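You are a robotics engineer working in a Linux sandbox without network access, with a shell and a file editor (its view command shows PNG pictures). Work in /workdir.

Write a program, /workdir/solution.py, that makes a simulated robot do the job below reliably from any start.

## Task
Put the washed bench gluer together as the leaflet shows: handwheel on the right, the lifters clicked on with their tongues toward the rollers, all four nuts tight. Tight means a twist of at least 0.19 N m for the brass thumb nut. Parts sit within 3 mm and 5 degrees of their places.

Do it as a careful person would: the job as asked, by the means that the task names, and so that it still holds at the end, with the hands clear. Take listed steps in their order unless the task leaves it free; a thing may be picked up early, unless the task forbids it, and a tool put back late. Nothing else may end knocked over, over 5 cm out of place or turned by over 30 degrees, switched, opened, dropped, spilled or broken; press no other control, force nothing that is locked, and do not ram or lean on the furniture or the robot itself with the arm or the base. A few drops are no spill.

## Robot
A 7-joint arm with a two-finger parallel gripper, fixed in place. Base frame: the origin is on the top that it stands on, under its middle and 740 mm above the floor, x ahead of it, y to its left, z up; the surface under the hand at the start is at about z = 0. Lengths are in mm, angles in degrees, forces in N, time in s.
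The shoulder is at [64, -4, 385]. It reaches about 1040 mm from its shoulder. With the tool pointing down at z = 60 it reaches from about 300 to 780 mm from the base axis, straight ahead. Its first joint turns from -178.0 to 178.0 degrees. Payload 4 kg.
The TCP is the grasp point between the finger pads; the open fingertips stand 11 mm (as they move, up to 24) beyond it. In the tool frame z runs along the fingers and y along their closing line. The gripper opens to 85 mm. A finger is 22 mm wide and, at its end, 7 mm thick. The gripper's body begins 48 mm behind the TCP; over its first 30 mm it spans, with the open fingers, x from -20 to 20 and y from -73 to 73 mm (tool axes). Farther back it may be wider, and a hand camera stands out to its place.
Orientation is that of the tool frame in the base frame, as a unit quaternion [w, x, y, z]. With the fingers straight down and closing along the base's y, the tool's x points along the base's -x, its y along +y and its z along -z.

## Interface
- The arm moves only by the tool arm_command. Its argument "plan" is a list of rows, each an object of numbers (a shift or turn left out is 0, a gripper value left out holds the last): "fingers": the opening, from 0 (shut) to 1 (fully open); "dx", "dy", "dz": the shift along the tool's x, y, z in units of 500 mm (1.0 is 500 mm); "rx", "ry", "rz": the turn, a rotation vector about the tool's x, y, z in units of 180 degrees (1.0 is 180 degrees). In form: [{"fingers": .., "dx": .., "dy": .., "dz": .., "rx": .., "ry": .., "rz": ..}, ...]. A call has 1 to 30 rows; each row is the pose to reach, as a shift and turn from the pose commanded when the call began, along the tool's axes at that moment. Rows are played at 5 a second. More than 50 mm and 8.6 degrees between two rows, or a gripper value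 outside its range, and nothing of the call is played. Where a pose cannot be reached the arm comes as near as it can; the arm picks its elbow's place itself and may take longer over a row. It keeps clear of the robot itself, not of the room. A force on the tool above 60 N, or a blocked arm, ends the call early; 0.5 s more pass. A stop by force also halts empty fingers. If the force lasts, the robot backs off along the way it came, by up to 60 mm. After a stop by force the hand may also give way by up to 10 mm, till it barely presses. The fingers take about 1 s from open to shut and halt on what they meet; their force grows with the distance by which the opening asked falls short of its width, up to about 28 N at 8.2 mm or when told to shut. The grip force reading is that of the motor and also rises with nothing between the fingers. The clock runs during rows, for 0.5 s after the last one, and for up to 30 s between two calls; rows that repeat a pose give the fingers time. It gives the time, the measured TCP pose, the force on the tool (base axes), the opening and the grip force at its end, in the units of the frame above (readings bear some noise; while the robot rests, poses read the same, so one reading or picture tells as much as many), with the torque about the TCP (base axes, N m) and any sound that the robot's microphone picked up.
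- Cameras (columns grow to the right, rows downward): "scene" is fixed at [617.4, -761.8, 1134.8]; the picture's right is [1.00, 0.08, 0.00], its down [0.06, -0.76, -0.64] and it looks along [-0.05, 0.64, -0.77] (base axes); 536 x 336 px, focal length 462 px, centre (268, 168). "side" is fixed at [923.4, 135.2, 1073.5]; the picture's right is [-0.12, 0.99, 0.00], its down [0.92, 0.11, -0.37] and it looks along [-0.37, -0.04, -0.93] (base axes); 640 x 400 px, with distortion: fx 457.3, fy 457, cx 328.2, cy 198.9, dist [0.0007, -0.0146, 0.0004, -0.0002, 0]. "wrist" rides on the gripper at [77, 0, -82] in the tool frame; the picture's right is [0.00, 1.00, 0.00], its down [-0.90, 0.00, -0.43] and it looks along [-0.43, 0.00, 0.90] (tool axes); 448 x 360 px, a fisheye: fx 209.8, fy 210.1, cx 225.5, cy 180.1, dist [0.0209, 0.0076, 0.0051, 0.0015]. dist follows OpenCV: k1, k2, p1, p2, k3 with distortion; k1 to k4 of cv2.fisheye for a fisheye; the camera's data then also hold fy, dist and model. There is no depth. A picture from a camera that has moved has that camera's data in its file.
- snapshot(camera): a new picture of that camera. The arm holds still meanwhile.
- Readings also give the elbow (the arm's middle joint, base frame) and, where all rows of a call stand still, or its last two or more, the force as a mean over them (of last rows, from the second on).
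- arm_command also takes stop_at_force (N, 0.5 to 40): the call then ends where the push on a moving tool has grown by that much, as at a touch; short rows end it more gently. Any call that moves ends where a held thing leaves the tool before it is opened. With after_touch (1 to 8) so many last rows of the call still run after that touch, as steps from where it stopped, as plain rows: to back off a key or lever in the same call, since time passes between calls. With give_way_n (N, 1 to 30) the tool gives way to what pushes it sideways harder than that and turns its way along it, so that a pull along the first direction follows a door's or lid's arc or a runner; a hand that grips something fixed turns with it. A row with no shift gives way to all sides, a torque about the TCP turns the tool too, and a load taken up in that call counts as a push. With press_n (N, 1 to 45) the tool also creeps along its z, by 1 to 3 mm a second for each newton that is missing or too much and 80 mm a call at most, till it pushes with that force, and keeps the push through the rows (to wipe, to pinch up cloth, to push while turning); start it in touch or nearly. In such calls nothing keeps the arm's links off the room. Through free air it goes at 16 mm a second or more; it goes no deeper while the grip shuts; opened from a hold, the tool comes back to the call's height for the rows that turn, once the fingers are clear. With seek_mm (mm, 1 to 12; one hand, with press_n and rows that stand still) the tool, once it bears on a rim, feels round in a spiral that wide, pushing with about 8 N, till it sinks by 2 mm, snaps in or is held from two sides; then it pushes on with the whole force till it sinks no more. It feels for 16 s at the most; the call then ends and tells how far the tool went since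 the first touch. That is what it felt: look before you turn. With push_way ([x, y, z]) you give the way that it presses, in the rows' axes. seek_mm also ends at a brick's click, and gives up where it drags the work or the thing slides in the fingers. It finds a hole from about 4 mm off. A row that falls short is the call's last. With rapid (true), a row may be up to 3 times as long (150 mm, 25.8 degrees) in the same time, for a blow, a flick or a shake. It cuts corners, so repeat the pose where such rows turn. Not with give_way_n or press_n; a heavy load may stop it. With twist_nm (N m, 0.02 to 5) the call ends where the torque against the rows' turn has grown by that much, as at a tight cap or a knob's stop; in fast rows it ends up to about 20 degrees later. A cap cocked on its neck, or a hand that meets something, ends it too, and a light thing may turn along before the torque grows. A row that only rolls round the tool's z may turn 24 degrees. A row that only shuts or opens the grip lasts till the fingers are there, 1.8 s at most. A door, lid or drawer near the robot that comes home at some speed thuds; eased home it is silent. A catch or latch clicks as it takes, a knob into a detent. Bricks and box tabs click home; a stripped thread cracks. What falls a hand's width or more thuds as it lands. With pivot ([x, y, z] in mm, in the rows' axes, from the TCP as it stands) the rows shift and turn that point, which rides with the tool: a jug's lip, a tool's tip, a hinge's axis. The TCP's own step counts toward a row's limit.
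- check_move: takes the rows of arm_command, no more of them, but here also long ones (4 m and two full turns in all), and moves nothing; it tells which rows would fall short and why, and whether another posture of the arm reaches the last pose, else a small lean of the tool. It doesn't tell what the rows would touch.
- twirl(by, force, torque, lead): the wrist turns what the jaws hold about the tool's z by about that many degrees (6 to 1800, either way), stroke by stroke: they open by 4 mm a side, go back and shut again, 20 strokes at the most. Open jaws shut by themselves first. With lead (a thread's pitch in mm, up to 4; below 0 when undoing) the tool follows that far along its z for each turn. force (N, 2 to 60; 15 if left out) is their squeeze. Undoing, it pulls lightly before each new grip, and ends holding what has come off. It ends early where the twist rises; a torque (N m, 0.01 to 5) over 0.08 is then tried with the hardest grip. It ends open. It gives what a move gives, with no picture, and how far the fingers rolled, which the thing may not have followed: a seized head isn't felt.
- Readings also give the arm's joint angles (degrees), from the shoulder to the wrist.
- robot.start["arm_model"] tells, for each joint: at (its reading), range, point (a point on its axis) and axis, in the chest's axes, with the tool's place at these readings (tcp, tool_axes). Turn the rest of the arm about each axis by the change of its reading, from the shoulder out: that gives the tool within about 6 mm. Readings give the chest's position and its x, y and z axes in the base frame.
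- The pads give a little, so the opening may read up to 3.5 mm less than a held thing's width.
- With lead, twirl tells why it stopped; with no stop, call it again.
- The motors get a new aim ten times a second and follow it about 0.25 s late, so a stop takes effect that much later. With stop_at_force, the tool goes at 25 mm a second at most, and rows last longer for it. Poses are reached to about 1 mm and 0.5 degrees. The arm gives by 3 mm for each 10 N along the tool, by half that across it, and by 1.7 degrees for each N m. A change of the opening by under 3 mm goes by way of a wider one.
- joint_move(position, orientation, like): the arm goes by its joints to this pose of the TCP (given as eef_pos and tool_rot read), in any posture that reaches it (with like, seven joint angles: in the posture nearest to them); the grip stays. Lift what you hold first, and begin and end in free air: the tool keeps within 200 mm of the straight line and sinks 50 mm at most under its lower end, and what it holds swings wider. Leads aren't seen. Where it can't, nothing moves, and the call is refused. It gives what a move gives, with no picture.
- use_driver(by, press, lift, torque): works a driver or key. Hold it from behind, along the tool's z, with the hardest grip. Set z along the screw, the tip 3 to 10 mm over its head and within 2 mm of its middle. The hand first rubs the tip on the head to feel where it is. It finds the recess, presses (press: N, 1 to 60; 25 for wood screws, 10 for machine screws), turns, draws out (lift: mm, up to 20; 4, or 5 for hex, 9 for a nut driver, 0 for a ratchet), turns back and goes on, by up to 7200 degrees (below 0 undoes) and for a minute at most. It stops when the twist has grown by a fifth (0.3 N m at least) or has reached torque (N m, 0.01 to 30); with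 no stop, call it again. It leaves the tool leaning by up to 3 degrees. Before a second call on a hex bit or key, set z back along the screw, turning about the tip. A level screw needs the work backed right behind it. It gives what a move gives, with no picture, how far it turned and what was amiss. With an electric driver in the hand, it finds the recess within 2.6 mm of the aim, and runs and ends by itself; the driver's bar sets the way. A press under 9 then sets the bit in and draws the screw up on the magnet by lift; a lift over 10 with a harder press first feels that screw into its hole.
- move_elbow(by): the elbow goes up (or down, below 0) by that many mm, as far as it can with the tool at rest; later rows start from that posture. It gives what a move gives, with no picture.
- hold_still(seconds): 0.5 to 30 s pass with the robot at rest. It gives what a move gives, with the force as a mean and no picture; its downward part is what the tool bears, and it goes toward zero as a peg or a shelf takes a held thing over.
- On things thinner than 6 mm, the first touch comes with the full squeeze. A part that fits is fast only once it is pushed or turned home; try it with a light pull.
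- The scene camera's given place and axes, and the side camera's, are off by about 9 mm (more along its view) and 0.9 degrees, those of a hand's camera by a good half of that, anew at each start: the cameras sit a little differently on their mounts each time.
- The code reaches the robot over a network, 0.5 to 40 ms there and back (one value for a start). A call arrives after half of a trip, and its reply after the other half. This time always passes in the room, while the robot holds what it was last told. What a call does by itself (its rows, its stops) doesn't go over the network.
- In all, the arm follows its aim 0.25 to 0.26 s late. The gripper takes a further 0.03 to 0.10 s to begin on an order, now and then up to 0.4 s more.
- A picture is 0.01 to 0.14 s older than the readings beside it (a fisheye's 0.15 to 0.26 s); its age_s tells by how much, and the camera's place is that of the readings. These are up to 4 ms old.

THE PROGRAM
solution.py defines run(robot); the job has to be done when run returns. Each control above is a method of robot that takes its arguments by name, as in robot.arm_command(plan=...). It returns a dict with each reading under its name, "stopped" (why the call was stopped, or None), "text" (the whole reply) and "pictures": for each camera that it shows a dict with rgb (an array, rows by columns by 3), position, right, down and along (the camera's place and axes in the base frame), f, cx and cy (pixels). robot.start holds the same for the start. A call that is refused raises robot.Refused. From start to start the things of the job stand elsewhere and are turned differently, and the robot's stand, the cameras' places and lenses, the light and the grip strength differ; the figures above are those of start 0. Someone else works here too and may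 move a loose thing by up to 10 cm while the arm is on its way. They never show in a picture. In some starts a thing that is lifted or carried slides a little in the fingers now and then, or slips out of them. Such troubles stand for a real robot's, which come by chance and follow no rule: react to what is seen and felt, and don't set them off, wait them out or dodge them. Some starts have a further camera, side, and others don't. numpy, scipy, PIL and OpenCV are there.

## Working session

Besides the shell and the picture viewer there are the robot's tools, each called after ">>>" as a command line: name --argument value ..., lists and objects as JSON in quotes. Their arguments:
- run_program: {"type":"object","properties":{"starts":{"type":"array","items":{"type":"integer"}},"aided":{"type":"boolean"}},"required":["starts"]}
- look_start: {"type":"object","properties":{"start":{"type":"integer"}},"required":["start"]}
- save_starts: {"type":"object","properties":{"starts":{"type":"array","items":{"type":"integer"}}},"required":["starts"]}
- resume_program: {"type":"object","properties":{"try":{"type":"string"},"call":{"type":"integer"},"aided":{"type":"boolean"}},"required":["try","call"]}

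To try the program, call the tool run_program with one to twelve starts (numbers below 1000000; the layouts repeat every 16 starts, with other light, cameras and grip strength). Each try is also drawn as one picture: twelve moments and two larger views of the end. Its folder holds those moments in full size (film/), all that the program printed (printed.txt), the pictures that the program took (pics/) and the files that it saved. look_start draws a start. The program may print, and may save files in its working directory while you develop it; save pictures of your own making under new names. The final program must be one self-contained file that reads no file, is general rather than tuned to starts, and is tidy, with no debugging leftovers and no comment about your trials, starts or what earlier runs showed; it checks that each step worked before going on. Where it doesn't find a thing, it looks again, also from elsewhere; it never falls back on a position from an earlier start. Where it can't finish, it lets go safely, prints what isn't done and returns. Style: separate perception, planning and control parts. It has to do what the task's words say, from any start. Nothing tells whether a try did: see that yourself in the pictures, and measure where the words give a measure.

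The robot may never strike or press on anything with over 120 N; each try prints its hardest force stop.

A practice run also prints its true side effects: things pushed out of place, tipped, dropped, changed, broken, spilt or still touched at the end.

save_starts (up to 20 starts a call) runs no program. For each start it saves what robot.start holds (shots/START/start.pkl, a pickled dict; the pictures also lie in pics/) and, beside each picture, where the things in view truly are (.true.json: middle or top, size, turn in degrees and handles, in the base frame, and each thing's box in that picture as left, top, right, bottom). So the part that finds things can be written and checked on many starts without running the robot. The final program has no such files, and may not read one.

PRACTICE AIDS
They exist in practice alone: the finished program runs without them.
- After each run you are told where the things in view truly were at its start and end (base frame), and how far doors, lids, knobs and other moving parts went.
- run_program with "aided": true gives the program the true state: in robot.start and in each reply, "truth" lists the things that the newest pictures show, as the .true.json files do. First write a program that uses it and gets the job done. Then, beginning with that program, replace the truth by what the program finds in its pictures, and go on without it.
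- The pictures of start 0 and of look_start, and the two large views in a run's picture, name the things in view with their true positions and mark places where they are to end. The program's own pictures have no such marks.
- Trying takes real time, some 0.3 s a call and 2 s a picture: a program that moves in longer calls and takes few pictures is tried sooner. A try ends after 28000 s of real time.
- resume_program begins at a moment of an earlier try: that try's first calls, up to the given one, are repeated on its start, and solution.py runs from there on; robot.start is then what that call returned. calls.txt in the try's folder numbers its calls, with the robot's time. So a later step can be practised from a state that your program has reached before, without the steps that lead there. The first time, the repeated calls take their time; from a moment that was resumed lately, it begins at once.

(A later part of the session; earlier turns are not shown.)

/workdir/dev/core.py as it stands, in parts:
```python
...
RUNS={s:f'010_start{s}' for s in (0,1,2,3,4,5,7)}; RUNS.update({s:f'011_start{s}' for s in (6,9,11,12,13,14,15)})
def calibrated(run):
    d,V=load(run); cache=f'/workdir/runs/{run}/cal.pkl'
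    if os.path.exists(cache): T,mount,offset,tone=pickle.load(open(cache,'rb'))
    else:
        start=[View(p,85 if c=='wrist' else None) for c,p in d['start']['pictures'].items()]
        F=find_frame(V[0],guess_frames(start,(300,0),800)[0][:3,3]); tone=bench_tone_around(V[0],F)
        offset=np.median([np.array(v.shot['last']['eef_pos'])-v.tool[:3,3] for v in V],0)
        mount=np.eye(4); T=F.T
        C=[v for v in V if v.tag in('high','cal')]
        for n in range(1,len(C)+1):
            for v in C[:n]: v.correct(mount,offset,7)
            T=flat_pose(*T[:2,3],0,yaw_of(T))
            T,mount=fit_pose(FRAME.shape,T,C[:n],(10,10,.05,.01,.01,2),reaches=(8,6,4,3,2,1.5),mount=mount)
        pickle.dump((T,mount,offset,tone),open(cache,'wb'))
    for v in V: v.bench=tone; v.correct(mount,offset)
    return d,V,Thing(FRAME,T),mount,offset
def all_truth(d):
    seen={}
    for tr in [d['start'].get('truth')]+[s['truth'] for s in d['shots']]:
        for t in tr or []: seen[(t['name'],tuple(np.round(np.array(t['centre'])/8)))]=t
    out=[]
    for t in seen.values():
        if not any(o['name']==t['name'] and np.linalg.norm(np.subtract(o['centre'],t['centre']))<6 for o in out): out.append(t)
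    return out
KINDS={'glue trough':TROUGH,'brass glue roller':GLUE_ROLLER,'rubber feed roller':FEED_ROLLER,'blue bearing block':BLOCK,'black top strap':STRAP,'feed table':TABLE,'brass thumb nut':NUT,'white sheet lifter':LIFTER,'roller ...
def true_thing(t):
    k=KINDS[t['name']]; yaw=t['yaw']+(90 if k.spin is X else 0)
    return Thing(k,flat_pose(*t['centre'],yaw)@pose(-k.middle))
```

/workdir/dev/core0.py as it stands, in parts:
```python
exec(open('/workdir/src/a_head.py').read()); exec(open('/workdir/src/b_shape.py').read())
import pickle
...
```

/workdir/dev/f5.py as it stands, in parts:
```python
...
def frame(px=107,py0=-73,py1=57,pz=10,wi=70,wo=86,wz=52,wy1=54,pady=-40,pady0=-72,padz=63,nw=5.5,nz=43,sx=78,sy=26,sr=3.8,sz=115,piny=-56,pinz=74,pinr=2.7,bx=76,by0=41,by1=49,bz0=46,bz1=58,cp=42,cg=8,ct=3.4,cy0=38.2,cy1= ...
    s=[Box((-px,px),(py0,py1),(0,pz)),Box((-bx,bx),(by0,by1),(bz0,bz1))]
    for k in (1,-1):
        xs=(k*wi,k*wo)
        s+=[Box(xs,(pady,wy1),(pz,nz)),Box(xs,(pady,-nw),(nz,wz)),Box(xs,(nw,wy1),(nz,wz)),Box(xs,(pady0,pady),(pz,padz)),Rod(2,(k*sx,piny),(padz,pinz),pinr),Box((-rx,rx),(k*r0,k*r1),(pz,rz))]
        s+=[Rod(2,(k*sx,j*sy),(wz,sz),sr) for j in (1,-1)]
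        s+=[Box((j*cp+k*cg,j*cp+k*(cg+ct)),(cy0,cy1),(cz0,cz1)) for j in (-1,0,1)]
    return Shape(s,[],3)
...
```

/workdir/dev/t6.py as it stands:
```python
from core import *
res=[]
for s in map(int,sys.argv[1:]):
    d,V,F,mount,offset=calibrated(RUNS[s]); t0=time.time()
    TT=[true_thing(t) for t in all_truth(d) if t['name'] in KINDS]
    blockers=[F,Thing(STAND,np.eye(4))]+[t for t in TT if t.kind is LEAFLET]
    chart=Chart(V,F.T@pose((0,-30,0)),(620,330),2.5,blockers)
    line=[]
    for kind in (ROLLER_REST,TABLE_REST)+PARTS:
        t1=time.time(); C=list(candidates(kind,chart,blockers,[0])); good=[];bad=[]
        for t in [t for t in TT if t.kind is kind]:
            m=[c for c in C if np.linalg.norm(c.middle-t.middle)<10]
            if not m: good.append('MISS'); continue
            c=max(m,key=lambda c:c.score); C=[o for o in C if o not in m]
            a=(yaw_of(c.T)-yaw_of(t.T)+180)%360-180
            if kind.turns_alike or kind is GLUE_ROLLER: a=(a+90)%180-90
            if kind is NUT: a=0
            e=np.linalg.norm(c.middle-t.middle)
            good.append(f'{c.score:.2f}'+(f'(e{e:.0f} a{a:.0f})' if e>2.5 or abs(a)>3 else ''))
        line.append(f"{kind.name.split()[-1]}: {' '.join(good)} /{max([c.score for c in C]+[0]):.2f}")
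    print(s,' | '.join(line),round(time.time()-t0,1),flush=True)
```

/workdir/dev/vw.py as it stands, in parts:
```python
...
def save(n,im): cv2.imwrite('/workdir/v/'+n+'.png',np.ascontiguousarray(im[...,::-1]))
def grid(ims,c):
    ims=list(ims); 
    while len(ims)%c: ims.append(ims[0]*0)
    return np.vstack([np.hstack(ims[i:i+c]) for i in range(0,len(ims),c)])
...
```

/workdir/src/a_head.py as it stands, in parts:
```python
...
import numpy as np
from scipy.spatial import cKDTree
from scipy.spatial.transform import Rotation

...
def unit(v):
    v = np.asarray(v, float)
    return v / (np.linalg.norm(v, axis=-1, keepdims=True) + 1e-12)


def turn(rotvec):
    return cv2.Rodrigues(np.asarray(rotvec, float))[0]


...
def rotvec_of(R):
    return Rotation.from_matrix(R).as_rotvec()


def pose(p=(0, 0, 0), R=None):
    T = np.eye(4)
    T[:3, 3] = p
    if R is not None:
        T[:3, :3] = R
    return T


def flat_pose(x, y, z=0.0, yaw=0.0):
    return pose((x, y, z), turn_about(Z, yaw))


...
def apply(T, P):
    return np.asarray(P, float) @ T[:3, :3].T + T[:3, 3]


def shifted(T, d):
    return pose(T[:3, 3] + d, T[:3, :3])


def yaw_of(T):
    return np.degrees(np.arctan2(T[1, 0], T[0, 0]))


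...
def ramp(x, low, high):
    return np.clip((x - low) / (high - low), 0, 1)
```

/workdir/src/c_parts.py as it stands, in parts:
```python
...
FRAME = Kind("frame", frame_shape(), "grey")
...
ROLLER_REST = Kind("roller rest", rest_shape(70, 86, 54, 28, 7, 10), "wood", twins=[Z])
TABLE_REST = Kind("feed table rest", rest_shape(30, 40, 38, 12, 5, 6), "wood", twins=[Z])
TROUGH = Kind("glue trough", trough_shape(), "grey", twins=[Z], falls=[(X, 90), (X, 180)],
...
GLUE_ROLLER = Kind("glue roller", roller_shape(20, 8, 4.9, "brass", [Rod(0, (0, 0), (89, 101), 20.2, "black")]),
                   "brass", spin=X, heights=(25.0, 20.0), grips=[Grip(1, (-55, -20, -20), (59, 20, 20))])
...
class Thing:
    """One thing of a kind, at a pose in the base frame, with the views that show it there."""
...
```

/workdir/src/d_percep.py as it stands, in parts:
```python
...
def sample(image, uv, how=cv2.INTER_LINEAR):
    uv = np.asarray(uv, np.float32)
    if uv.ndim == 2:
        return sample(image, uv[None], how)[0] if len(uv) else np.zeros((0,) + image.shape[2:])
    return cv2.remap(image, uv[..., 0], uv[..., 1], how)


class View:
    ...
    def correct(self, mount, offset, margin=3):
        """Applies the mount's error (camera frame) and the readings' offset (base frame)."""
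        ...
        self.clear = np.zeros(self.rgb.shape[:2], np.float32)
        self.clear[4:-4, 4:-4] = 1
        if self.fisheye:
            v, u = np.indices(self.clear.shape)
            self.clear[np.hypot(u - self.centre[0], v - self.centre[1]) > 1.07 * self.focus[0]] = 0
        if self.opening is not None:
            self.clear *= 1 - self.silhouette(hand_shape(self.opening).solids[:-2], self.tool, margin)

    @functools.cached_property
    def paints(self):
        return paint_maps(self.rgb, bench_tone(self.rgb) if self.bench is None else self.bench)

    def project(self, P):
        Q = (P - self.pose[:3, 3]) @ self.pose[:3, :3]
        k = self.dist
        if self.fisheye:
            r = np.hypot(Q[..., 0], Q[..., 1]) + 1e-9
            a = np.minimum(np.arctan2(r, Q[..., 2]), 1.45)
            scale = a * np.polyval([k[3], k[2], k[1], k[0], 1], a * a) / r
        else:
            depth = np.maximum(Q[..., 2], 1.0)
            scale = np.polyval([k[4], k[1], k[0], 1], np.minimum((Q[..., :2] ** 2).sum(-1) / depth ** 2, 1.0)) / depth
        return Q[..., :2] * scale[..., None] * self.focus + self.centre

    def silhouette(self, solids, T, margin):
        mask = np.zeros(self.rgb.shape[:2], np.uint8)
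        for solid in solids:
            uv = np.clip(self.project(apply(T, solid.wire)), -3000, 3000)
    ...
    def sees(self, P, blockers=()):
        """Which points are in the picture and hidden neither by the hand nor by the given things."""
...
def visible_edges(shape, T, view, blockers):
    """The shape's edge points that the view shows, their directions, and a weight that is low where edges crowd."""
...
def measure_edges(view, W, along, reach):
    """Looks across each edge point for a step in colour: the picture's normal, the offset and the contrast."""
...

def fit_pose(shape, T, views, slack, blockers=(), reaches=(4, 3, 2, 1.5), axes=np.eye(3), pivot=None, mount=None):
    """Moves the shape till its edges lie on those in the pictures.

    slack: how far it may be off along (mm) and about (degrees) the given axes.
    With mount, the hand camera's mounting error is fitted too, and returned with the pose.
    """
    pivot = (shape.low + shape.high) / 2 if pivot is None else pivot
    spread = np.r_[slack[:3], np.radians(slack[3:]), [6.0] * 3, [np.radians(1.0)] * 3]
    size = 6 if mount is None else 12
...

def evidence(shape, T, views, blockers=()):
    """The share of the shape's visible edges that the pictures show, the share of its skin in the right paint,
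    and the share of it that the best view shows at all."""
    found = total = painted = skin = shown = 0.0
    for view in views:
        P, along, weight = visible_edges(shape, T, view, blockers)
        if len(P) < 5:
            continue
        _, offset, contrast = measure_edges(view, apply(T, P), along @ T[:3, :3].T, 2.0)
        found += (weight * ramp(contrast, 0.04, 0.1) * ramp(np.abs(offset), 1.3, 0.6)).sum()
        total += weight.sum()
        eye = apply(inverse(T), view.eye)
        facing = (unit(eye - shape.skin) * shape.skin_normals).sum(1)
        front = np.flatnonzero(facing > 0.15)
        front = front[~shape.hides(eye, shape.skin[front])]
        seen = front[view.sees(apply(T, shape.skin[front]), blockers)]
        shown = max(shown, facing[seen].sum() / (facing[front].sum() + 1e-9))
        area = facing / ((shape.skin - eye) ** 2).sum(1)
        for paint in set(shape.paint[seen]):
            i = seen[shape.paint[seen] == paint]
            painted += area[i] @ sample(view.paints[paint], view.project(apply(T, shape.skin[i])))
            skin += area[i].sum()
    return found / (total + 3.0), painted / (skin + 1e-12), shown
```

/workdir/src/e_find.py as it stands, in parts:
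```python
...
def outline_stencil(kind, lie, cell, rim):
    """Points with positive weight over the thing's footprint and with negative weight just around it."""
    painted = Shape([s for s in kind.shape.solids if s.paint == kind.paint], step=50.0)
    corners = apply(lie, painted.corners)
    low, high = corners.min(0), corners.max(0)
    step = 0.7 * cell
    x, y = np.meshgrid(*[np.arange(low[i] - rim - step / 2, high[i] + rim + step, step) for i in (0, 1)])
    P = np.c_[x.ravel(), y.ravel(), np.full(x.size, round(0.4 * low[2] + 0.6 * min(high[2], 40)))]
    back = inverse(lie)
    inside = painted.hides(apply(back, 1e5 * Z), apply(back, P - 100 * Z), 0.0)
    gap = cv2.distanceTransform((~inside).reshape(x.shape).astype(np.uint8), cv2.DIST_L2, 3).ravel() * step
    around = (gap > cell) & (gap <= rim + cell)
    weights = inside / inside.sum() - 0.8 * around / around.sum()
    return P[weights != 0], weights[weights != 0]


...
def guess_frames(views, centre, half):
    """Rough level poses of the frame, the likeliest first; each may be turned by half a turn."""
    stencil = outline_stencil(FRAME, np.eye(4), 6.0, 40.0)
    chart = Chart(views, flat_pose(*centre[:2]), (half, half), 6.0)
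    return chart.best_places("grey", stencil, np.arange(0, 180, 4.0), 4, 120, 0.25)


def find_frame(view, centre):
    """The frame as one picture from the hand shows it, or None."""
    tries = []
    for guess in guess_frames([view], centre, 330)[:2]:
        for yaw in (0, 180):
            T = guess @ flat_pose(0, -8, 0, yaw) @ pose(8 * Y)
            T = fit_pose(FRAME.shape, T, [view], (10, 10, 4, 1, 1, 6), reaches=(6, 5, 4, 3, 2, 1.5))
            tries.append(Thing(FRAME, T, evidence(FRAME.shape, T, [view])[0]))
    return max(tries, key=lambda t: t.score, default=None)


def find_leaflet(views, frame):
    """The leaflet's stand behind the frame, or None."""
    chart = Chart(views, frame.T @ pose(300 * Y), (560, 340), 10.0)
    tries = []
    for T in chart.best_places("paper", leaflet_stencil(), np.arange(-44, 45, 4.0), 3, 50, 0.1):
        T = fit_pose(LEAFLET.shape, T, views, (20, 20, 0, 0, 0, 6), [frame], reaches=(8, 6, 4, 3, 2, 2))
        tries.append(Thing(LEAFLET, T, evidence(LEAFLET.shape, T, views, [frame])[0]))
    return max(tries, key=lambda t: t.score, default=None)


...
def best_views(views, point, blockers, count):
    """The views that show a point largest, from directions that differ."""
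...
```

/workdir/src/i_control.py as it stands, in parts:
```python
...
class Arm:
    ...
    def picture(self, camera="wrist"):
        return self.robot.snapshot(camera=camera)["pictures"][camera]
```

```bash
cd /workdir; sed -i 's/if s.paint == kind.paint\], step=50.0)/if s.paint == kind.paint], step=8.0)/' src/e_find.py; cd dev
(python t6.py 0 1 2 3 4 5 7 > /tmp/a.txt 2>&1 & python t6.py 6 9 11 12 13 14 15 > /tmp/b.txt 2>&1; wait); cat /tmp/a.txt /tmp/b.txt
cat >> core.py <<'EOF'
def zoom(v,things,centre,width,size=300):
    c=v.project(np.array([centre],float))[0]; k=size/(width*v.focus[0]/np.linalg.norm(v.eye-centre))
    M=np.array([[k,0,size/2-k*c[0]],[0,k,size/2-k*c[1]]]); im=cv2.warpAffine(v.rgb,M,(size,size),flags=cv2.INTER_CUBIC).clip(0,255).astype(np.uint8)
    for n,t in enumerate(things):
        P,_,w=visible_edges(t.shape,t.T,v,())
        for u in v.project(apply(t.T,P))*k+M[:,2]: cv2.circle(im,tuple((u*8).round().astype(int)),5,[(255,0,0),(0,255,0),(0,120,255)][n%3],-1,cv2.LINE_AA,3)
    return im
EOF
python - <<'EOF'
from core import *
ims=[]
for s,k in ((1,TABLE_REST),(9,TABLE_REST),(1,ROLLER_REST),(4,ROLLER_REST)):
    d,V,F,mount,offset=calibrated(RUNS[s]); t=[true_thing(t) for t in all_truth(d) if KINDS.get(t['name']) is k][0]
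    print([t for t in all_truth(d) if KINDS.get(t['name']) is k])
    for v in best_views(V,t.middle,[F],2): ims.append(zoom(v,[t],t.middle,130 if k is TABLE_REST else 260,400))
save('a',grid(ims,4))
EOF
```

```text
0 rest: 0.67 /0.42 | rest: MISS /0.31 | trough: 0.79 /0.44 | roller: 0.79(e6 a-0) /0.12 | lifter: 0.83 0.82 0.76 /0.44 | table: 0.65 /0.46 | block: 0.88 0.75 /0.21 | roller: 0.80 /0.00 | strap: 0.81 0.32 /0.38 | nut: 0.86 0.70 0.74 0.72 /0.37 7.7
1 rest: 0.65 /0.28 | rest: 0.80 /0.26 | trough: 0.72 /0.42 | roller: 0.80(e6 a-0) /0.16 | lifter: 0.81 0.76 0.81 /0.09 | table: 0.73(e5 a-0) /0.42 | block: 0.86 0.92 /0.30 | roller: 0.82 /0.04 | strap: 0.82 0.86 /0.33 | nut: 0.90 0.84 0.83 0.85 /0.25 6.6
2 rest: 0.51 /0.31 | rest: MISS /0.32 | trough: 0.54 /0.28 | roller: 0.77(e6 a0) /0.22 | lifter: 0.78 0.84 0.81 /0.27 | table: 0.86 /0.38 | block: 0.91 0.53(e6 a-1) /0.44 | roller: 0.75 /0.07 | strap: 0.74 0.57 /0.35 | nut: 0.83 0.71 0.89 0.91 /0.24 7.5
3 rest: 0.28(e7 a5) /0.33 | rest: 0.77 /0.27 | trough: 0.66 /0.32 | roller: 0.74(e6 a0) /0.09 | lifter: 0.76 0.83 0.83 /0.28 | table: MISS /0.30 | block: 0.77 0.85 /0.31 | roller: 0.66 /0.07 | strap: 0.86 0.74 /0.38 | nut: 0.42 0.77 0.78 0.87 /0.27 7.7
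4 rest: MISS /0.49 | rest: MISS /0.26 | trough: 0.67(e3 a-1) /0.37 | roller: 0.61(e9 a0) /0.13 | lifter: 0.51(e2 a6) 0.81 0.60 /0.12 | table: MISS /0.38 | block: 0.91 0.89 /0.36 | roller: 0.59(e2 a-3) /0.00 | strap: 0.51 0.53 /0.57 | nut: 0.86 0.81 0.80 0.72 /0.41 7.9
5 rest: 0.63 /0.35 | rest: 0.64 /0.29 | trough: 0.78 /0.51 | roller: 0.80(e6 a0) /0.09 | lifter: 0.86 0.81(e4 a1) 0.78 /0.41 | table: MISS /0.43 | block: 0.80 0.78 /0.16 | roller: 0.71 /0.00 | strap: 0.34(e8 a-1) 0.87 /0.55 | nut: 0.88 0.90 0.67 0.73 /0.22 7.3
7 rest: 0.58 /0.18 | rest: MISS /0.33 | trough: 0.79 /0.36 | roller: 0.82(e6 a1) /0.10 | lifter: 0.82 0.72 0.84 /0.30 | table: 0.75 /0.33 | block: 0.81 0.90 /0.20 | roller: 0.65(e3 a-1) /0.00 | strap: 0.44 0.50 /0.28 | nut: 0.86 0.87(e4 a0) 0.90 0.72 /0.27 8.1
6 rest: 0.39(e10 a1) /0.48 | rest: 0.61 /0.38 | trough: 0.59 /0.30 | roller: 0.66(e8 a2) /0.13 | lifter: 0.73(e3 a1) 0.67(e7 a1) 0.60(e8 a3) /0.38 | table: 0.40(e3 a1) /0.32 | block: 0.77(e4 a1) 0.45(e4 a-3) /0.15 | roller: 0.71(e8 a1) /0.04 | strap: 0.74(e4 a2) 0.33 /0.44 | nut: 0.59(e4 a0) 0.51(e3 a0) 0.59(e4 a0) MISS /0.75 7.4
9 rest: MISS /0.40 | rest: 0.61(e9 a1) /0.26 | trough: 0.40(e7 a-5) /0.36 | roller: MISS /0.54 | lifter: MISS MISS MISS /0.43 | table: 0.47(e9 a1) /0.28 | block: 0.63(e9 a1) 0.56(e10 a1) /0.22 | roller: MISS /0.33 | strap: 0.48(e10 a-3) MISS /0.62 | nut: MISS MISS 0.47(e8 a0) 0.68(e10 a0) /0.39 7.6
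11 rest: 0.69(e3 a-0) /0.13 | rest: 0.78 /0.35 | trough: 0.70 /0.58 | roller: MISS /0.57 | lifter: 0.81 0.75 0.48(e2 a-177) /0.07 | table: MISS /0.41 | block: 0.87 0.75 /0.19 | roller: 0.72(e3 a1) /0.11 | strap: 0.86 0.89 /0.32 | nut: 0.89 0.88 0.94 0.92 /0.35 7.8
12 rest: 0.67 /0.27 | rest: 0.70 /0.30 | trough: 0.79 /0.32 | roller: 0.74(e5 a0) /0.15 | lifter: 0.88 0.84 0.78 /0.23 | table: 0.76 /0.41 | block: 0.86 0.49 /0.32 | roller: 0.82 /0.07 | strap: 0.89 0.61 /0.39 | nut: 0.79 0.84 0.74 /0.25 7.5
13 rest: MISS /0.34 | rest: 0.56(e7 a3) /0.30 | trough: MISS /0.61 | roller: MISS /0.53 | lifter: MISS MISS MISS /0.56 | table: 0.49(e10 a2) /0.30 | block: MISS 0.34(e5 a24) /0.58 | roller: 0.34(e7 a-1) /0.00 | strap: MISS MISS /0.48 | nut: 0.42(e4 a0) 0.47(e7 a0) 0.40(e5 a0) 0.55(e7 a0) /0.28 8.2
14 rest: 0.73 /0.30 | rest: MISS /0.36 | trough: 0.75 /0.34 | roller: 0.70(e7 a1) /0.24 | lifter: 0.83 0.80 0.76 /0.38 | table: MISS /0.40 | block: 0.85 0.82 /0.21 | roller: 0.77 /0.05 | strap: 0.81 0.77(e3 a1) /0.34 | nut: 0.83 0.70 0.83 0.83 /0.23 7.8
15 rest: 0.72 /0.52 | rest: 0.70 /0.21 | trough: 0.85 /0.40 | roller: 0.81(e6 a0) /0.17 | lifter: 0.76 MISS 0.83 /0.25 | table: MISS /0.52 | block: 0.77(e4 a0) 0.72 /0.42 | roller: 0.81 /0.09 | strap: 0.70 0.91 /0.35 | nut: 0.42 0.71 0.77 MISS /0.29 7.6
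[{'name': 'feed table rest', 'centre': [110.0, 225.0, 6.0], 'size': [80.0, 76.0, 12.0], 'yaw': -180.0, 'tilt': 0, 'foot_top_z': [0.0, 12.0]}]
[{'name': 'feed table rest', 'centre': [160.0, 225.0, 6.0], 'size': [80.0, 76.0, 12.0], 'yaw': -180.0, 'tilt': 0, 'foot_top_z': [0.0, 12.0]}]
[{'name': 'roller rest', 'centre': [598.0, 262.0, 14.0], 'size': [172.0, 108.0, 28.0], 'yaw': 153.0, 'tilt': 0, 'foot_top_z': [0.0, 28.0]}]
[{'name': 'roller rest', 'centre': [263.0, 11.0, 14.0], 'size': [172.0, 108.0, 28.0], 'yaw': 41.0, 'tilt': 0, 'foot_top_z': [0.0, 28.0]}]
```

View /workdir/v/a.png

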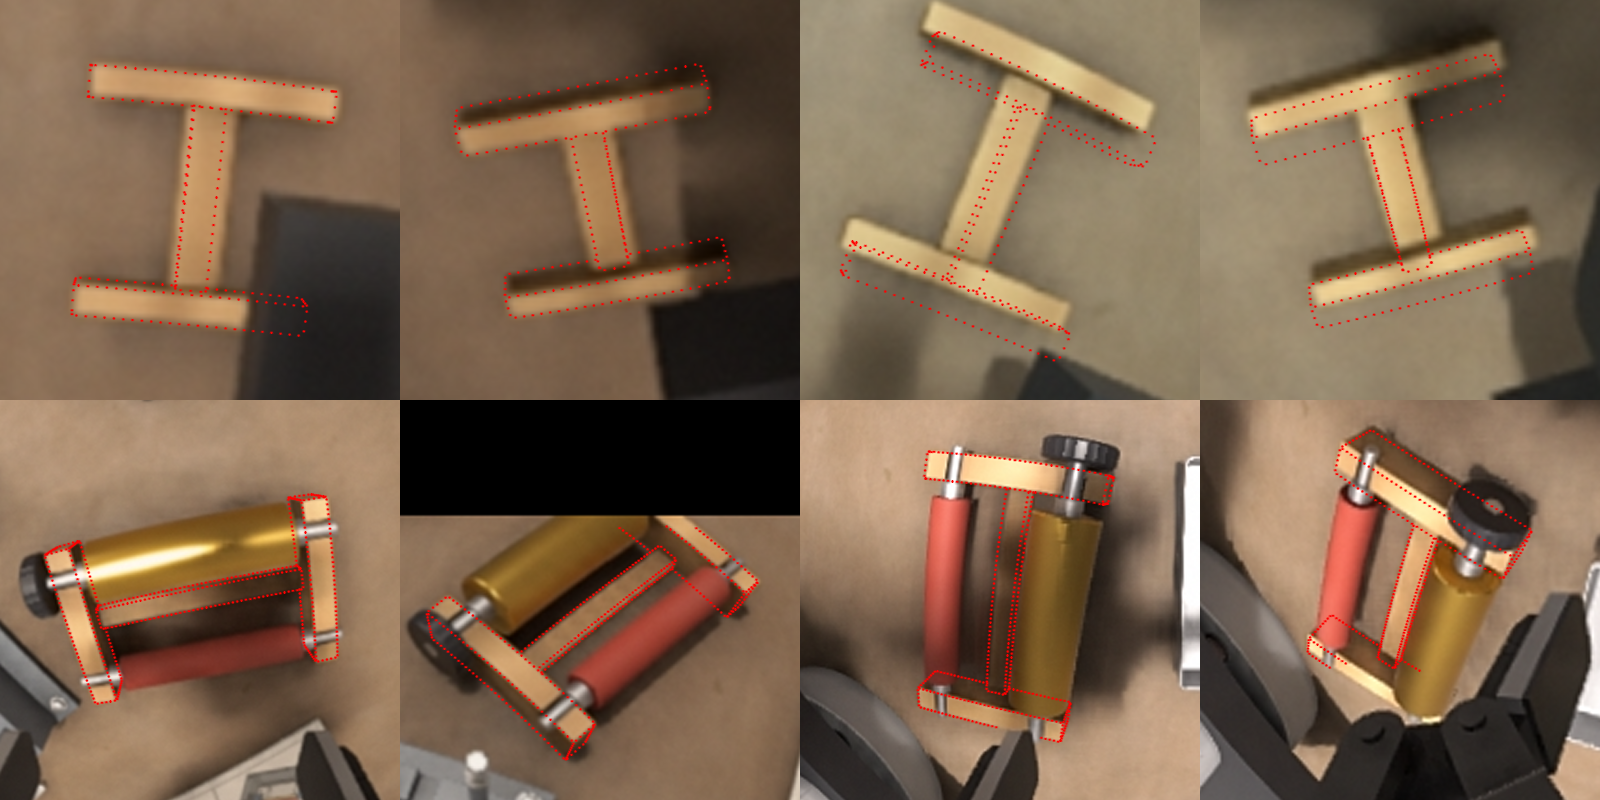

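```bash
cd /workdir; sed -i 's/rest_shape(30, 40, 38, 12, 5, 6)/rest_shape(30, 40, 38, 12, 7, 8)/' src/c_parts.py; cd dev; python - <<'EOF'
from core import *
ims=[]
for s in (9,13):
    d,V,F,mount,offset=calibrated(RUNS[s]); print(mount[:3,3],np.degrees(rotvec_of(mount[:3,:3])),offset)
    for v in V[2:6]: ims.append(zoom(v,[F],F.middle,290,440))
    for v in V[:6]: print(v.tag, np.array(v.shot['last']['eef_pos'])-v.tool[:3,3], v.shot['pic'].get('age_s'), evidence(FRAME.shape,F.T,[v]))
save('a',grid(ims,4))
EOF
```

```text
[-2.82 -0.66  3.29] [ 0.41 -0.08 -0.62] [-1.1  -1.02  0.21]
high [ 0.07  0.01 -0.36] 0.249 (np.float64(0.7606491385350909), np.float64(0.9956627781388131), np.float64(0.9999999999990792))
leaf [ 0.07 -0.03 -0.14] 0.251 (np.float64(0.33178113353748273), np.float64(0.9787119139451304), np.float64(0.9790613841888381))
cal [-0.02  0.04 -0.07] 0.236 (np.float64(0.7654559429040872), np.float64(0.9940348313866968), np.float64(0.9921978462653186))
cal [ 0.   -0.03 -0.07] 0.233 (np.float64(0.29404337213659765), np.float64(0.9467903660009226), np.float64(0.9754201371577211))
cal [-0.35  0.    0.03] 0.243 (np.float64(0.18225474854535348), np.float64(0.8117747962665165), np.float64(0.9870870139258636))
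cal [ 0.24 -0.06 -0.05] 0.26 (np.float64(0.3516880785356963), np.float64(0.9052748010271785), np.float64(0.9928998589511251))
[-4.28  1.93  6.56] [ 0.09  1.87 -2.16] [ 1.25 -0.16  0.24]
high [-0.08  0.01  0.05] 0.196 (np.float64(0.703384847205361), np.float64(0.9923864499759074), np.float64(0.9999999999990825))
leaf [0.1  0.09 0.12] 0.176 (np.float64(0.33223531906424797), np.float64(0.9465485191795706), np.float64(0.9544960193615183))
cal [ 0.16  0.09 -0.24] 0.175 (np.float64(0.836902707749725), np.float64(0.993424813973856), np.float64(0.9903846489995181))
cal [ 0.12 -0.24 -0.07] 0.193 (np.float64(0.25660396936953866), np.float64(0.9442161305147527), np.float64(0.9820810586041194))
cal [-0.48 -0.26 -0.15] 0.194 (np.float64(0.37556162403407883), np.float64(0.8737238831195926), np.float64(0.9869853695682798))
cal [-0.07  0.11  0.17] 0.167 (np.float64(0.23998869029608472), np.float64(0.9184213532728778), np.float64(0.9783088624753469))
```

View /workdir/v/a.png

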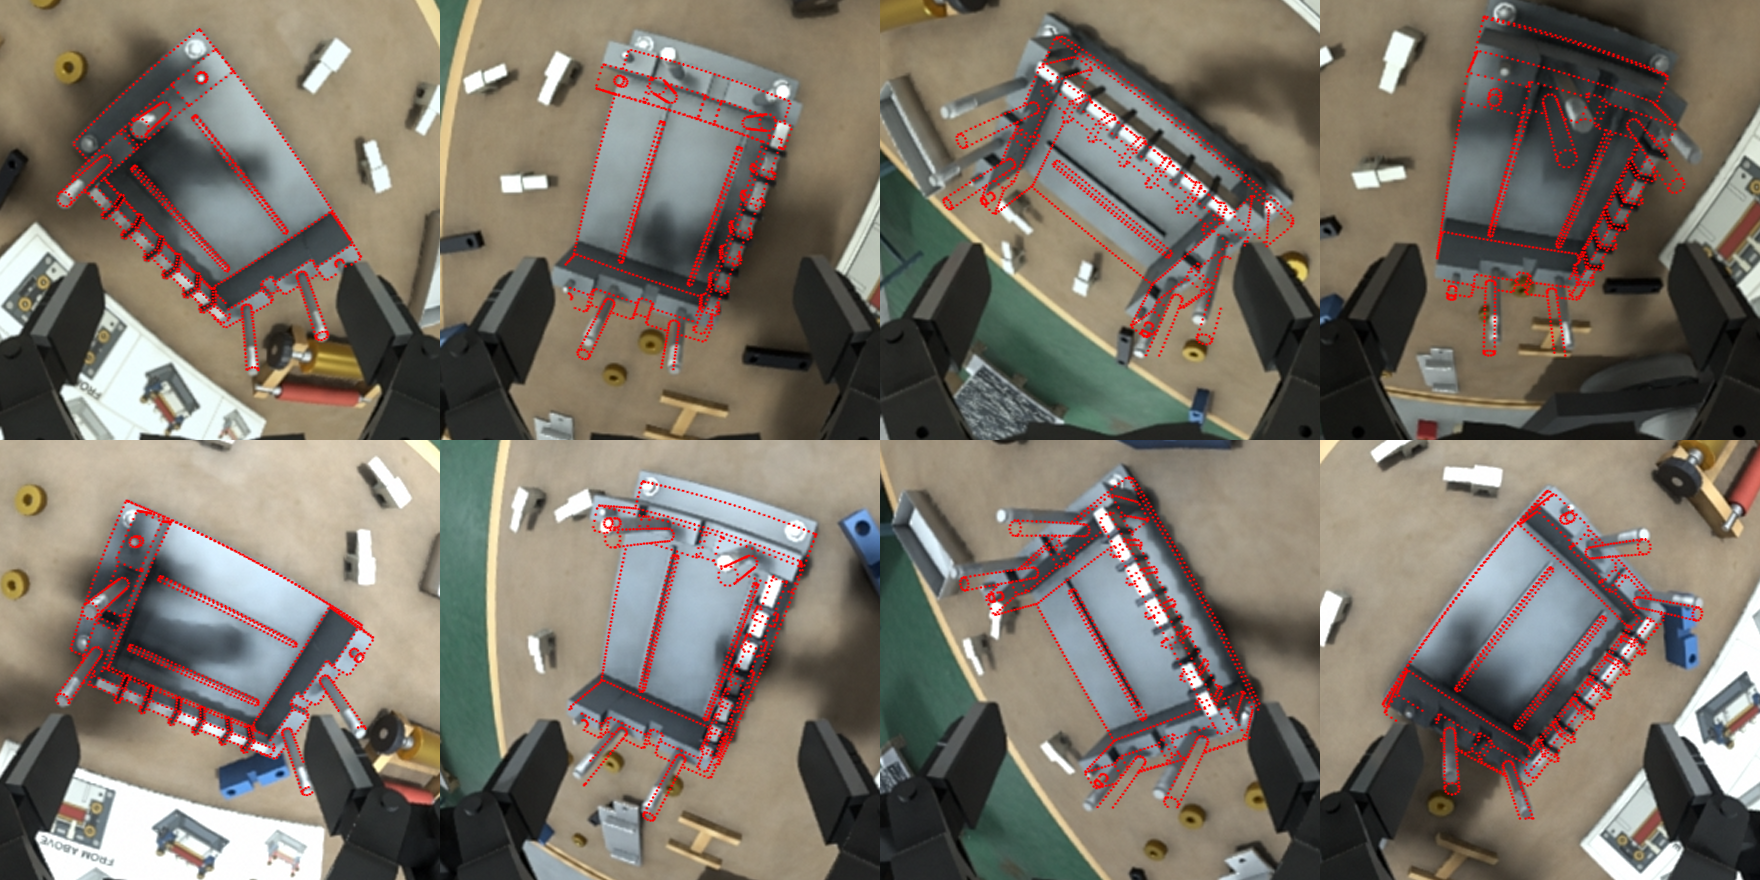

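```bash
cd /workdir; python - <<'EOF'
p='src/a_head.py'; s=open(p).read()
s=s.replace("from scipy.spatial import cKDTree\n","from scipy.optimize import least_squares\nfrom scipy.spatial import cKDTree\n")
open(p,'w').write(s)
p='src/d_percep.py'; s=open(p).read()
s=s.replace('''    def project(self, P):
        Q = (P - self.pose[:3, 3]) @ self.pose[:3, :3]
        k = self.dist
''','''    @functools.cached_property
    def slopes(self):
        """The products xx, xy and yy of the colours' relative slopes."""
        soft = cv2.GaussianBlur(self.rgb, (0, 0), 0.8)
        gx, gy = (cv2.Sobel(soft, -1, *d) / 8 / (soft.mean(2, keepdims=True) + 40) for d in ((1, 0), (0, 1)))
        return np.dstack([(gx * gx).mean(2), (gx * gy).mean(2), (gy * gy).mean(2)])

    def project(self, P, camera=None):
        camera = self.pose if camera is None else camera
        Q = (P - camera[:3, 3]) @ camera[:3, :3]
        k = self.dist
''')
i=s.index('def fit_pose'); j=s.index('def evidence')
s=s[:i]+'''def slide_to_fit(shape, T, view, moves, blockers=()):
    """Of the poses that these moves (base frame) make of T, the one whose edges answer best to the picture."""
    P, along, weight = (a[::2] for a in visible_edges(shape, T, view, blockers))
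    if len(P) < 5:
        return T
    poses = np.array(moves) @ T
    W = P @ poses[:, :3, :3].transpose(0, 2, 1) + poses[:, None, :3, 3]
    uv = view.project(W)
    tx, ty = np.moveaxis(unit(view.project(W + 0.1 * along @ poses[:, :3, :3].transpose(0, 2, 1)) - uv), -1, 0)
    xx, xy, yy = np.moveaxis(sample(view.slopes, uv), -1, 0)
    across = np.maximum(xx * ty * ty - 2 * xy * tx * ty + yy * tx * tx, 0)
    answer = ramp(np.sqrt(across) - np.sqrt(np.maximum(xx + yy - across, 0)), 0.005, 0.05) * sample(view.clear, uv)
    return poses[(answer @ weight).argmax()]


def level_shifts(span, step):
    steps = np.arange(-span, span + step / 2, step)
    return [pose((x, y, 0)) for x in steps for y in steps]


def fit_pose(shape, T, views, slack, blockers=(), reaches=(4, 3, 2, 1.5), axes=np.eye(3), pivot=None):
    """Moves the shape till its edges lie on those in the pictures.

    slack: how far it may be off along (mm) and about (degrees) the given axes.
    """
    pivot = (shape.low + shape.high) / 2 if pivot is None else pivot
    prior, moved = 1 / np.maximum(np.r_[slack[:3], np.radians(slack[3:])], 1e-6) ** 2, np.zeros(6)
    for round_, reach in enumerate(reaches):
        if round_ % 2 == 0:
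            edges = [visible_edges(shape, T, view, blockers) for view in views]
        centre, rows = apply(T, pivot), []
        for view, (P, along, weight) in zip(views, edges):
            if len(P) < 5:
                continue
            W = apply(T, P)
            n, offset, contrast = measure_edges(view, W, along @ T[:3, :3].T, reach)
            g = ((view.project(W + 0.01 * np.eye(3)[:, None]) - view.project(W)) * n).sum(2).T * 100
            rows.append(np.c_[g @ axes, np.cross(W - centre, g) @ axes, offset, weight * ramp(contrast, 0.03, 0.14)])
        if not rows:
            break
        rows = np.vstack(rows)
        J, offset, weight, x = rows[:, :6], rows[:, 6], rows[:, 7], np.zeros(6)
        for i in range(5):
            w = weight / (1 + ((offset - J @ x) / (reach * (0.25 if i else 1.0))) ** 2)
            x = np.linalg.solve(J.T @ (J * w[:, None]) + np.diag(prior), J.T @ (w * offset) - prior * moved)
        moved += x
        T = pose(centre + axes @ x[:3], turn(axes @ x[3:])) @ pose(-centre) @ T
    return T


'''+s[j:]
open(p,'w').write(s)
p='src/e_find.py'; s=open(p).read()
i=s.index('def find_frame'); j=s.index('def find_leaflet')
s=s[:i]+'''def sight_frame(view, T):
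    """The frame near T as one view shows it, while the camera's mounting is not yet known well."""
    tries = []
    for rise in (0, -8, 8):
        U = slide_to_fit(FRAME.shape, shifted(T, rise * Z), view, level_shifts(22, 2.0))
        U = fit_pose(FRAME.shape, U, [view], (10, 10, 10, 2, 2, 4), reaches=(5, 4, 3, 2, 1.5, 1.5))
        tries.append(Thing(FRAME, U, evidence(FRAME.shape, U, [view])[0], [view]))
        if tries[-1].score > 0.72:
            break
    return max(tries, key=lambda t: t.score)


def find_frame(view, centre):
    """The frame anywhere around centre, or None."""
    tries = [sight_frame(view, guess @ flat_pose(0, -8, 0, yaw) @ pose(8 * Y))
             for guess in guess_frames([view], centre, 330)[:2] for yaw in (0, 180)]
    return max((t for t in tries if t.score > 0.55), key=lambda t: t.score, default=None)


def solve_mount(sightings, offset):
    """The hand camera's mounting error and the frame's level pose that explain all sightings of the frame."""
    P = FRAME.shape.points[::len(FRAME.shape.points) // 40]
    marks = []
    for sighting in sightings:
        view, W = sighting.views[0], apply(sighting.T, P)
        seen = view.sees(W)
        marks.append((view, P[seen], view.project(W[seen])))

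    def unpack(x):
        return pose(x[:3], turn(np.radians(x[3:6]))), flat_pose(*x[6:])

    def misfit(x):
        mount, T = unpack(x)
        off = [(v.project(apply(T, Q), shifted(v.given, offset) @ mount) - uv).ravel() for v, Q, uv in marks]
        return np.concatenate(off + [x[:3] / 15, x[3:6] / 1.5, x[8:9] / 1.5])

    T = sightings[0].T
    return unpack(least_squares(misfit, np.r_[np.zeros(6), T[:2, 3], 0, yaw_of(T)], loss="soft_l1", f_scale=0.5).x)


'''+s[j:]
open(p,'w').write(s)
p='dev/core.py'; s=open(p).read()
i=s.index("        mount=np.eye(4); T=F.T"); j=s.index("        pickle.dump((T,mount")
s=s[:i]+'''        S=[F]; mount,T=solve_mount(S,offset)
        for v in V[2:]+V[1:2]:
            v.correct(mount,offset,5)
            if evidence(FRAME.shape,T,[v])[2]<.6: continue
            f=sight_frame(v,T)
            if f.score>.6: S.append(f); mount,T=solve_mount(S,offset)
            else: print('weak',v.tag,f.score)
'''+s[j:]
open(p,'w').write(s)
EOF
rm runs/*/cal.pkl; cd dev; cat > t5.py <<'EOF'
from core import *
for s,run in RUNS.items():
    if s%2!=int(sys.argv[1]): continue
    t0=time.time(); d,V,F,mount,offset=calibrated(run); t1=time.time()
    C=[v for v in V if evidence(FRAME.shape,F.T,[v])[2]>.6]
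    T=F.T;res=[]
    for v in C:
        T1=fit_pose(FRAME.shape,T,[v],(3,3,.01,.01,.01,1),reaches=(2,1.5,1.5)); res.append(np.r_[(T1-T)[:2,3],(yaw_of(T1)-yaw_of(T)+180)%360-180])
    print(s,len(C),T[:3,3],round(yaw_of(T),2),'mount',mount[:3,3],np.degrees(rotvec_of(mount[:3,:3])),'res',np.std(res,0),np.abs(res).max(0),round(t1-t0,1))
EOF
(python t5.py 0 > /tmp/a.txt 2>&1 & python t5.py 1 > /tmp/b.txt 2>&1; wait); cat /tmp/a.txt /tmp/b.txt
```

```text
0 8 [491.55 194.27   1.31] 45.1 mount [-3.25 -0.74 -0.06] [-0.17  0.11 -0.32] res [0.37 0.25 0.06] [0.74 0.34 0.11] 6.2
2 8 [414.11 310.06   1.28] 179.9 mount [-1.12 -2.04 -1.58] [0.22 0.47 0.26] res [0.38 0.54 0.14] [0.79 1.32 0.33] 5.3
4 8 [491.54 194.47   0.17] 45.06 mount [-4.65  1.84 -7.36] [-0.42 -0.28 -0.41] res [0.27 0.34 0.08] [0.53 0.75 0.22] 4.5
6 7 [414.51 310.32   5.49] -179.55 mount [  1.32   4.85 -16.66] [ 0.78  0.35 -0.6 ] res [0.53 0.49 0.19] [1.25 0.75 0.41] 5.8
12 8 [414.94 309.94  -0.1 ] -179.96 mount [ 1.48 -1.53  0.69] [ 0.22  0.13 -0.25] res [0.47 0.54 0.13] [1.16 1.37 0.39] 6.2
14 8 [ 309.98 -415.01    1.15] 90.19 mount [-0.97  2.35 -7.44] [ 0.02  0.41 -0.1 ] res [0.45 0.46 0.08] [0.78 0.74 0.15] 7.1
1 8 [365.  309.8   0.5] -179.97 mount [ 3.05 -3.42  1.85] [0.41 0.42 0.31] res [0.13 0.11 0.08] [0.29 0.26 0.18] 5.0
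3 9 [ 442.54 -144.74    0.15] 135.2 mount [ 0.09 -1.91  0.02] [ 0.51 -0.21 -0.07] res [0.34 0.37 0.12] [0.56 0.63 0.19] 5.6
5 8 [491.65 194.71  -0.91] 44.94 mount [-3.3   3.09 -7.15] [-0.22  0.21 -0.22] res [0.33 0.14 0.18] [0.79 0.24 0.45] 4.8
7 9 [491.12 194.92  -0.9 ] 45.07 mount [ 4.45 -6.36  7.76] [0.05 0.29 0.19] res [0.45 0.48 0.09] [1.18 0.94 0.28] 6.1
9 8 [415.04 310.06   0.27] 179.94 mount [0.03 6.8  8.41] [ 0.34 -0.41  0.05] res [0.24 0.68 0.11] [0.4  1.36 0.25] 6.0
11 8 [414.86 260.08   0.65] 179.97 mount [  0.27  -0.43 -13.75] [-0.04 -0.25  0.01] res [0.92 0.56 0.08] [2.45 0.92 0.15] 6.0
13 7 [414.84 309.99   0.02] -179.86 mount [4.76 3.65 7.66] [-0.28  0.55 -0.01] res [0.41 0.45 0.08] [0.79 0.83 0.14] 5.0
15 6 [421.04 123.24  -0.43] 45.12 mount [ 2.22  0.05 -7.86] [-0.22  0.04  0.19] res [0.23 0.17 0.11] [0.38 0.3  0.2 ] 4.9
```

```bash
cd /workdir; sed -i 's|x\[8:9\] / 1.5\]|x[8:9] / 0.15]|' src/e_find.py; rm runs/*/cal.pkl; cd dev; python - <<'EOF'
s=open('t6.py').read()
s=s.replace("for t in [t for t in TT if t.kind is kind]:\n","for t in [t for t in TT if t.kind is kind]:\n            mid=t.middle\n").replace("np.linalg.norm(c.middle-t.middle)","np.linalg.norm((c.T[:3,3] if kind is GLUE_ROLLER else c.middle)-t.middle)")
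open('t6.py','w').write(s)
s=open('core.py').read()
s=s.replace("@pose(-k.middle))","@pose(-k.middle*(k is not GLUE_ROLLER)))")
open('core.py','w').write(s)
s=open('t6.py').read()
s=s.replace("else c.middle)-t.middle)","else c.middle)-(t.T[:3,3] if kind is GLUE_ROLLER else t.middle))")
open('t6.py','w').write(s)
EOF
(python t6.py 0 1 2 3 4 5 7 > /tmp/a.txt 2>&1 & python t6.py 6 9 11 12 13 14 15 > /tmp/b.txt 2>&1; wait); cat /tmp/a.txt /tmp/b.txt
```

```text
0 rest: 0.66 /0.46 | rest: MISS /0.29 | trough: 0.79 /0.29 | roller: 0.81(e6 a-0) /0.12 | lifter: 0.81 0.81 0.74(e3 a-2) /0.36 | table: 0.66 /0.48 | block: 0.75 0.53 /0.24 | roller: 0.76 /0.07 | strap: 0.68 0.70 /0.31 | nut: 0.76 0.69 0.79 0.63 /0.32 9.0
1 rest: 0.66 /0.46 | rest: 0.85 /0.32 | trough: 0.76 /0.50 | roller: 0.79(e6 a-0) /0.16 | lifter: 0.82 0.78 0.82 /0.12 | table: 0.92 /0.36 | block: 0.87 0.92 /0.31 | roller: 0.82 /0.04 | strap: 0.82 0.88 /0.27 | nut: 0.90 0.89 0.87 0.88 /0.21 9.0
2 rest: 0.53 /0.17 | rest: MISS /0.29 | trough: 0.56 /0.28 | roller: 0.69(e6 a0) /0.23 | lifter: 0.78 0.83 0.83 /0.19 | table: 0.85 /0.39 | block: 0.86 0.52(e7 a-1) /0.27 | roller: 0.68 /0.07 | strap: 0.74 0.62 /0.48 | nut: 0.86 0.75 0.88 0.90 /0.19 10.2
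3 rest: MISS /0.33 | rest: 0.79 /0.28 | trough: 0.66 /0.26 | roller: 0.74(e6 a0) /0.10 | lifter: 0.73 0.80 0.81 /0.45 | table: MISS /0.40 | block: 0.81 0.88 /0.33 | roller: 0.66 /0.07 | strap: 0.89 0.78 /0.40 | nut: 0.39 0.80 0.80 0.89 /0.19 10.9
4 rest: MISS /0.42 | rest: MISS /0.35 | trough: 0.73 /0.36 | roller: 0.68(e7 a1) /0.16 | lifter: 0.78(e3 a1) 0.84 0.82 /0.13 | table: MISS /0.40 | block: 0.91 0.89 /0.36 | roller: 0.60 /0.14 | strap: 0.64 0.92 /0.47 | nut: 0.90 0.92 0.91 0.90 /0.33 11.4
5 rest: 0.64 /0.34 | rest: 0.71 /0.25 | trough: 0.80 /0.52 | roller: 0.80(e6 a0) /0.07 | lifter: 0.86 0.81(e4 a1) 0.77 /0.42 | table: MISS /0.42 | block: 0.83 0.80 /0.16 | roller: 0.70 /0.00 | strap: 0.44(e8 a-1) 0.94 /0.51 | nut: 0.88 0.90 0.70 0.71 /0.23 9.8
7 rest: 0.53(e5 a0) /0.22 | rest: MISS /0.28 | trough: 0.77 /0.35 | roller: 0.80(e6 a1) /0.06 | lifter: 0.86 0.83 0.85 /0.10 | table: 0.74 /0.30 | block: 0.83 0.85 /0.22 | roller: 0.67(e3 a-1) /0.00 | strap: 0.57 0.89 /0.45 | nut: 0.86 0.87(e3 a0) 0.91 0.74 /0.31 8.9
6 rest: MISS /0.46 | rest: 0.76 /0.36 | trough: 0.69(e4 a0) /0.36 | roller: 0.71(e8 a0) /0.13 | lifter: 0.81(e5 a0) 0.77(e5 a1) 0.61(e5 a-0) /0.37 | table: 0.67(e4 a1) /0.32 | block: 0.85(e5 a1) 0.74(e5 a1) /0.25 | roller: 0.78(e5 a1) /0.06 | strap: 0.75(e5 a1) 0.59(e5 a1) /0.51 | nut: 0.81(e5 a0) 0.82(e5 a0) 0.73(e5 a0) 0.78(e5 a0) /0.31 10.7
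9 rest: 0.79 /0.15 | rest: 0.83 /0.32 | trough: 0.69 /0.52 | roller: 0.84(e6 a-0) /0.18 | lifter: 0.87 0.83 0.84 /0.13 | table: MISS /0.35 | block: 0.91 0.55(e3 a-9) /0.40 | roller: 0.86 /0.09 | strap: 0.84 0.75 /0.38 | nut: 0.88 0.90 0.91 0.89 /0.26 9.9
11 rest: 0.74(e4 a-1) /0.51 | rest: 0.80 /0.24 | trough: 0.67 /0.32 | roller: MISS /0.48 | lifter: 0.80 0.79 0.79 /0.10 | table: MISS /0.40 | block: 0.91 0.84 /0.23 | roller: 0.73(e3 a0) /0.13 | strap: 0.87 0.85 /0.39 | nut: 0.93 0.88 0.94 0.88 /0.40 11.1
12 rest: 0.59 /0.31 | rest: 0.72 /0.25 | trough: 0.76 /0.32 | roller: 0.75(e5 a0) /0.15 | lifter: 0.88 0.84 0.79 /0.42 | table: 0.84 /0.38 | block: 0.87 0.54 /0.33 | roller: 0.82 /0.07 | strap: 0.88 0.57 /0.43 | nut: 0.81 0.83 0.78 /0.24 10.2
13 rest: 0.33(e5 a-4) /0.32 | rest: 0.78 /0.38 | trough: 0.74 /0.32 | roller: 0.77(e5 a0) /0.23 | lifter: 0.74 0.78 0.73 /0.44 | table: MISS /0.43 | block: 0.88 MISS /0.26 | roller: 0.85 /0.08 | strap: 0.84 MISS /0.49 | nut: 0.84 0.91 0.84 0.90 /0.27 9.6
14 rest: 0.73 /0.28 | rest: MISS /0.42 | trough: 0.75 /0.35 | roller: 0.77(e6 a0) /0.13 | lifter: 0.89 0.81 0.81 /0.37 | table: MISS /0.40 | block: 0.90 0.86 /0.22 | roller: 0.76 /0.07 | strap: 0.84 0.84(e3 a1) /0.36 | nut: 0.87 0.79 0.83 0.90 /0.22 8.5
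15 rest: 0.73 /0.52 | rest: 0.73 /0.34 | trough: 0.87 /0.36 | roller: 0.79(e6 a0) /0.14 | lifter: 0.83 0.85 0.83 /0.26 | table: MISS /0.51 | block: 0.74 0.72 /0.41 | roller: 0.77 /0.09 | strap: 0.72 0.93 /0.44 | nut: 0.44 0.81 0.81 MISS /0.25 9.0
```

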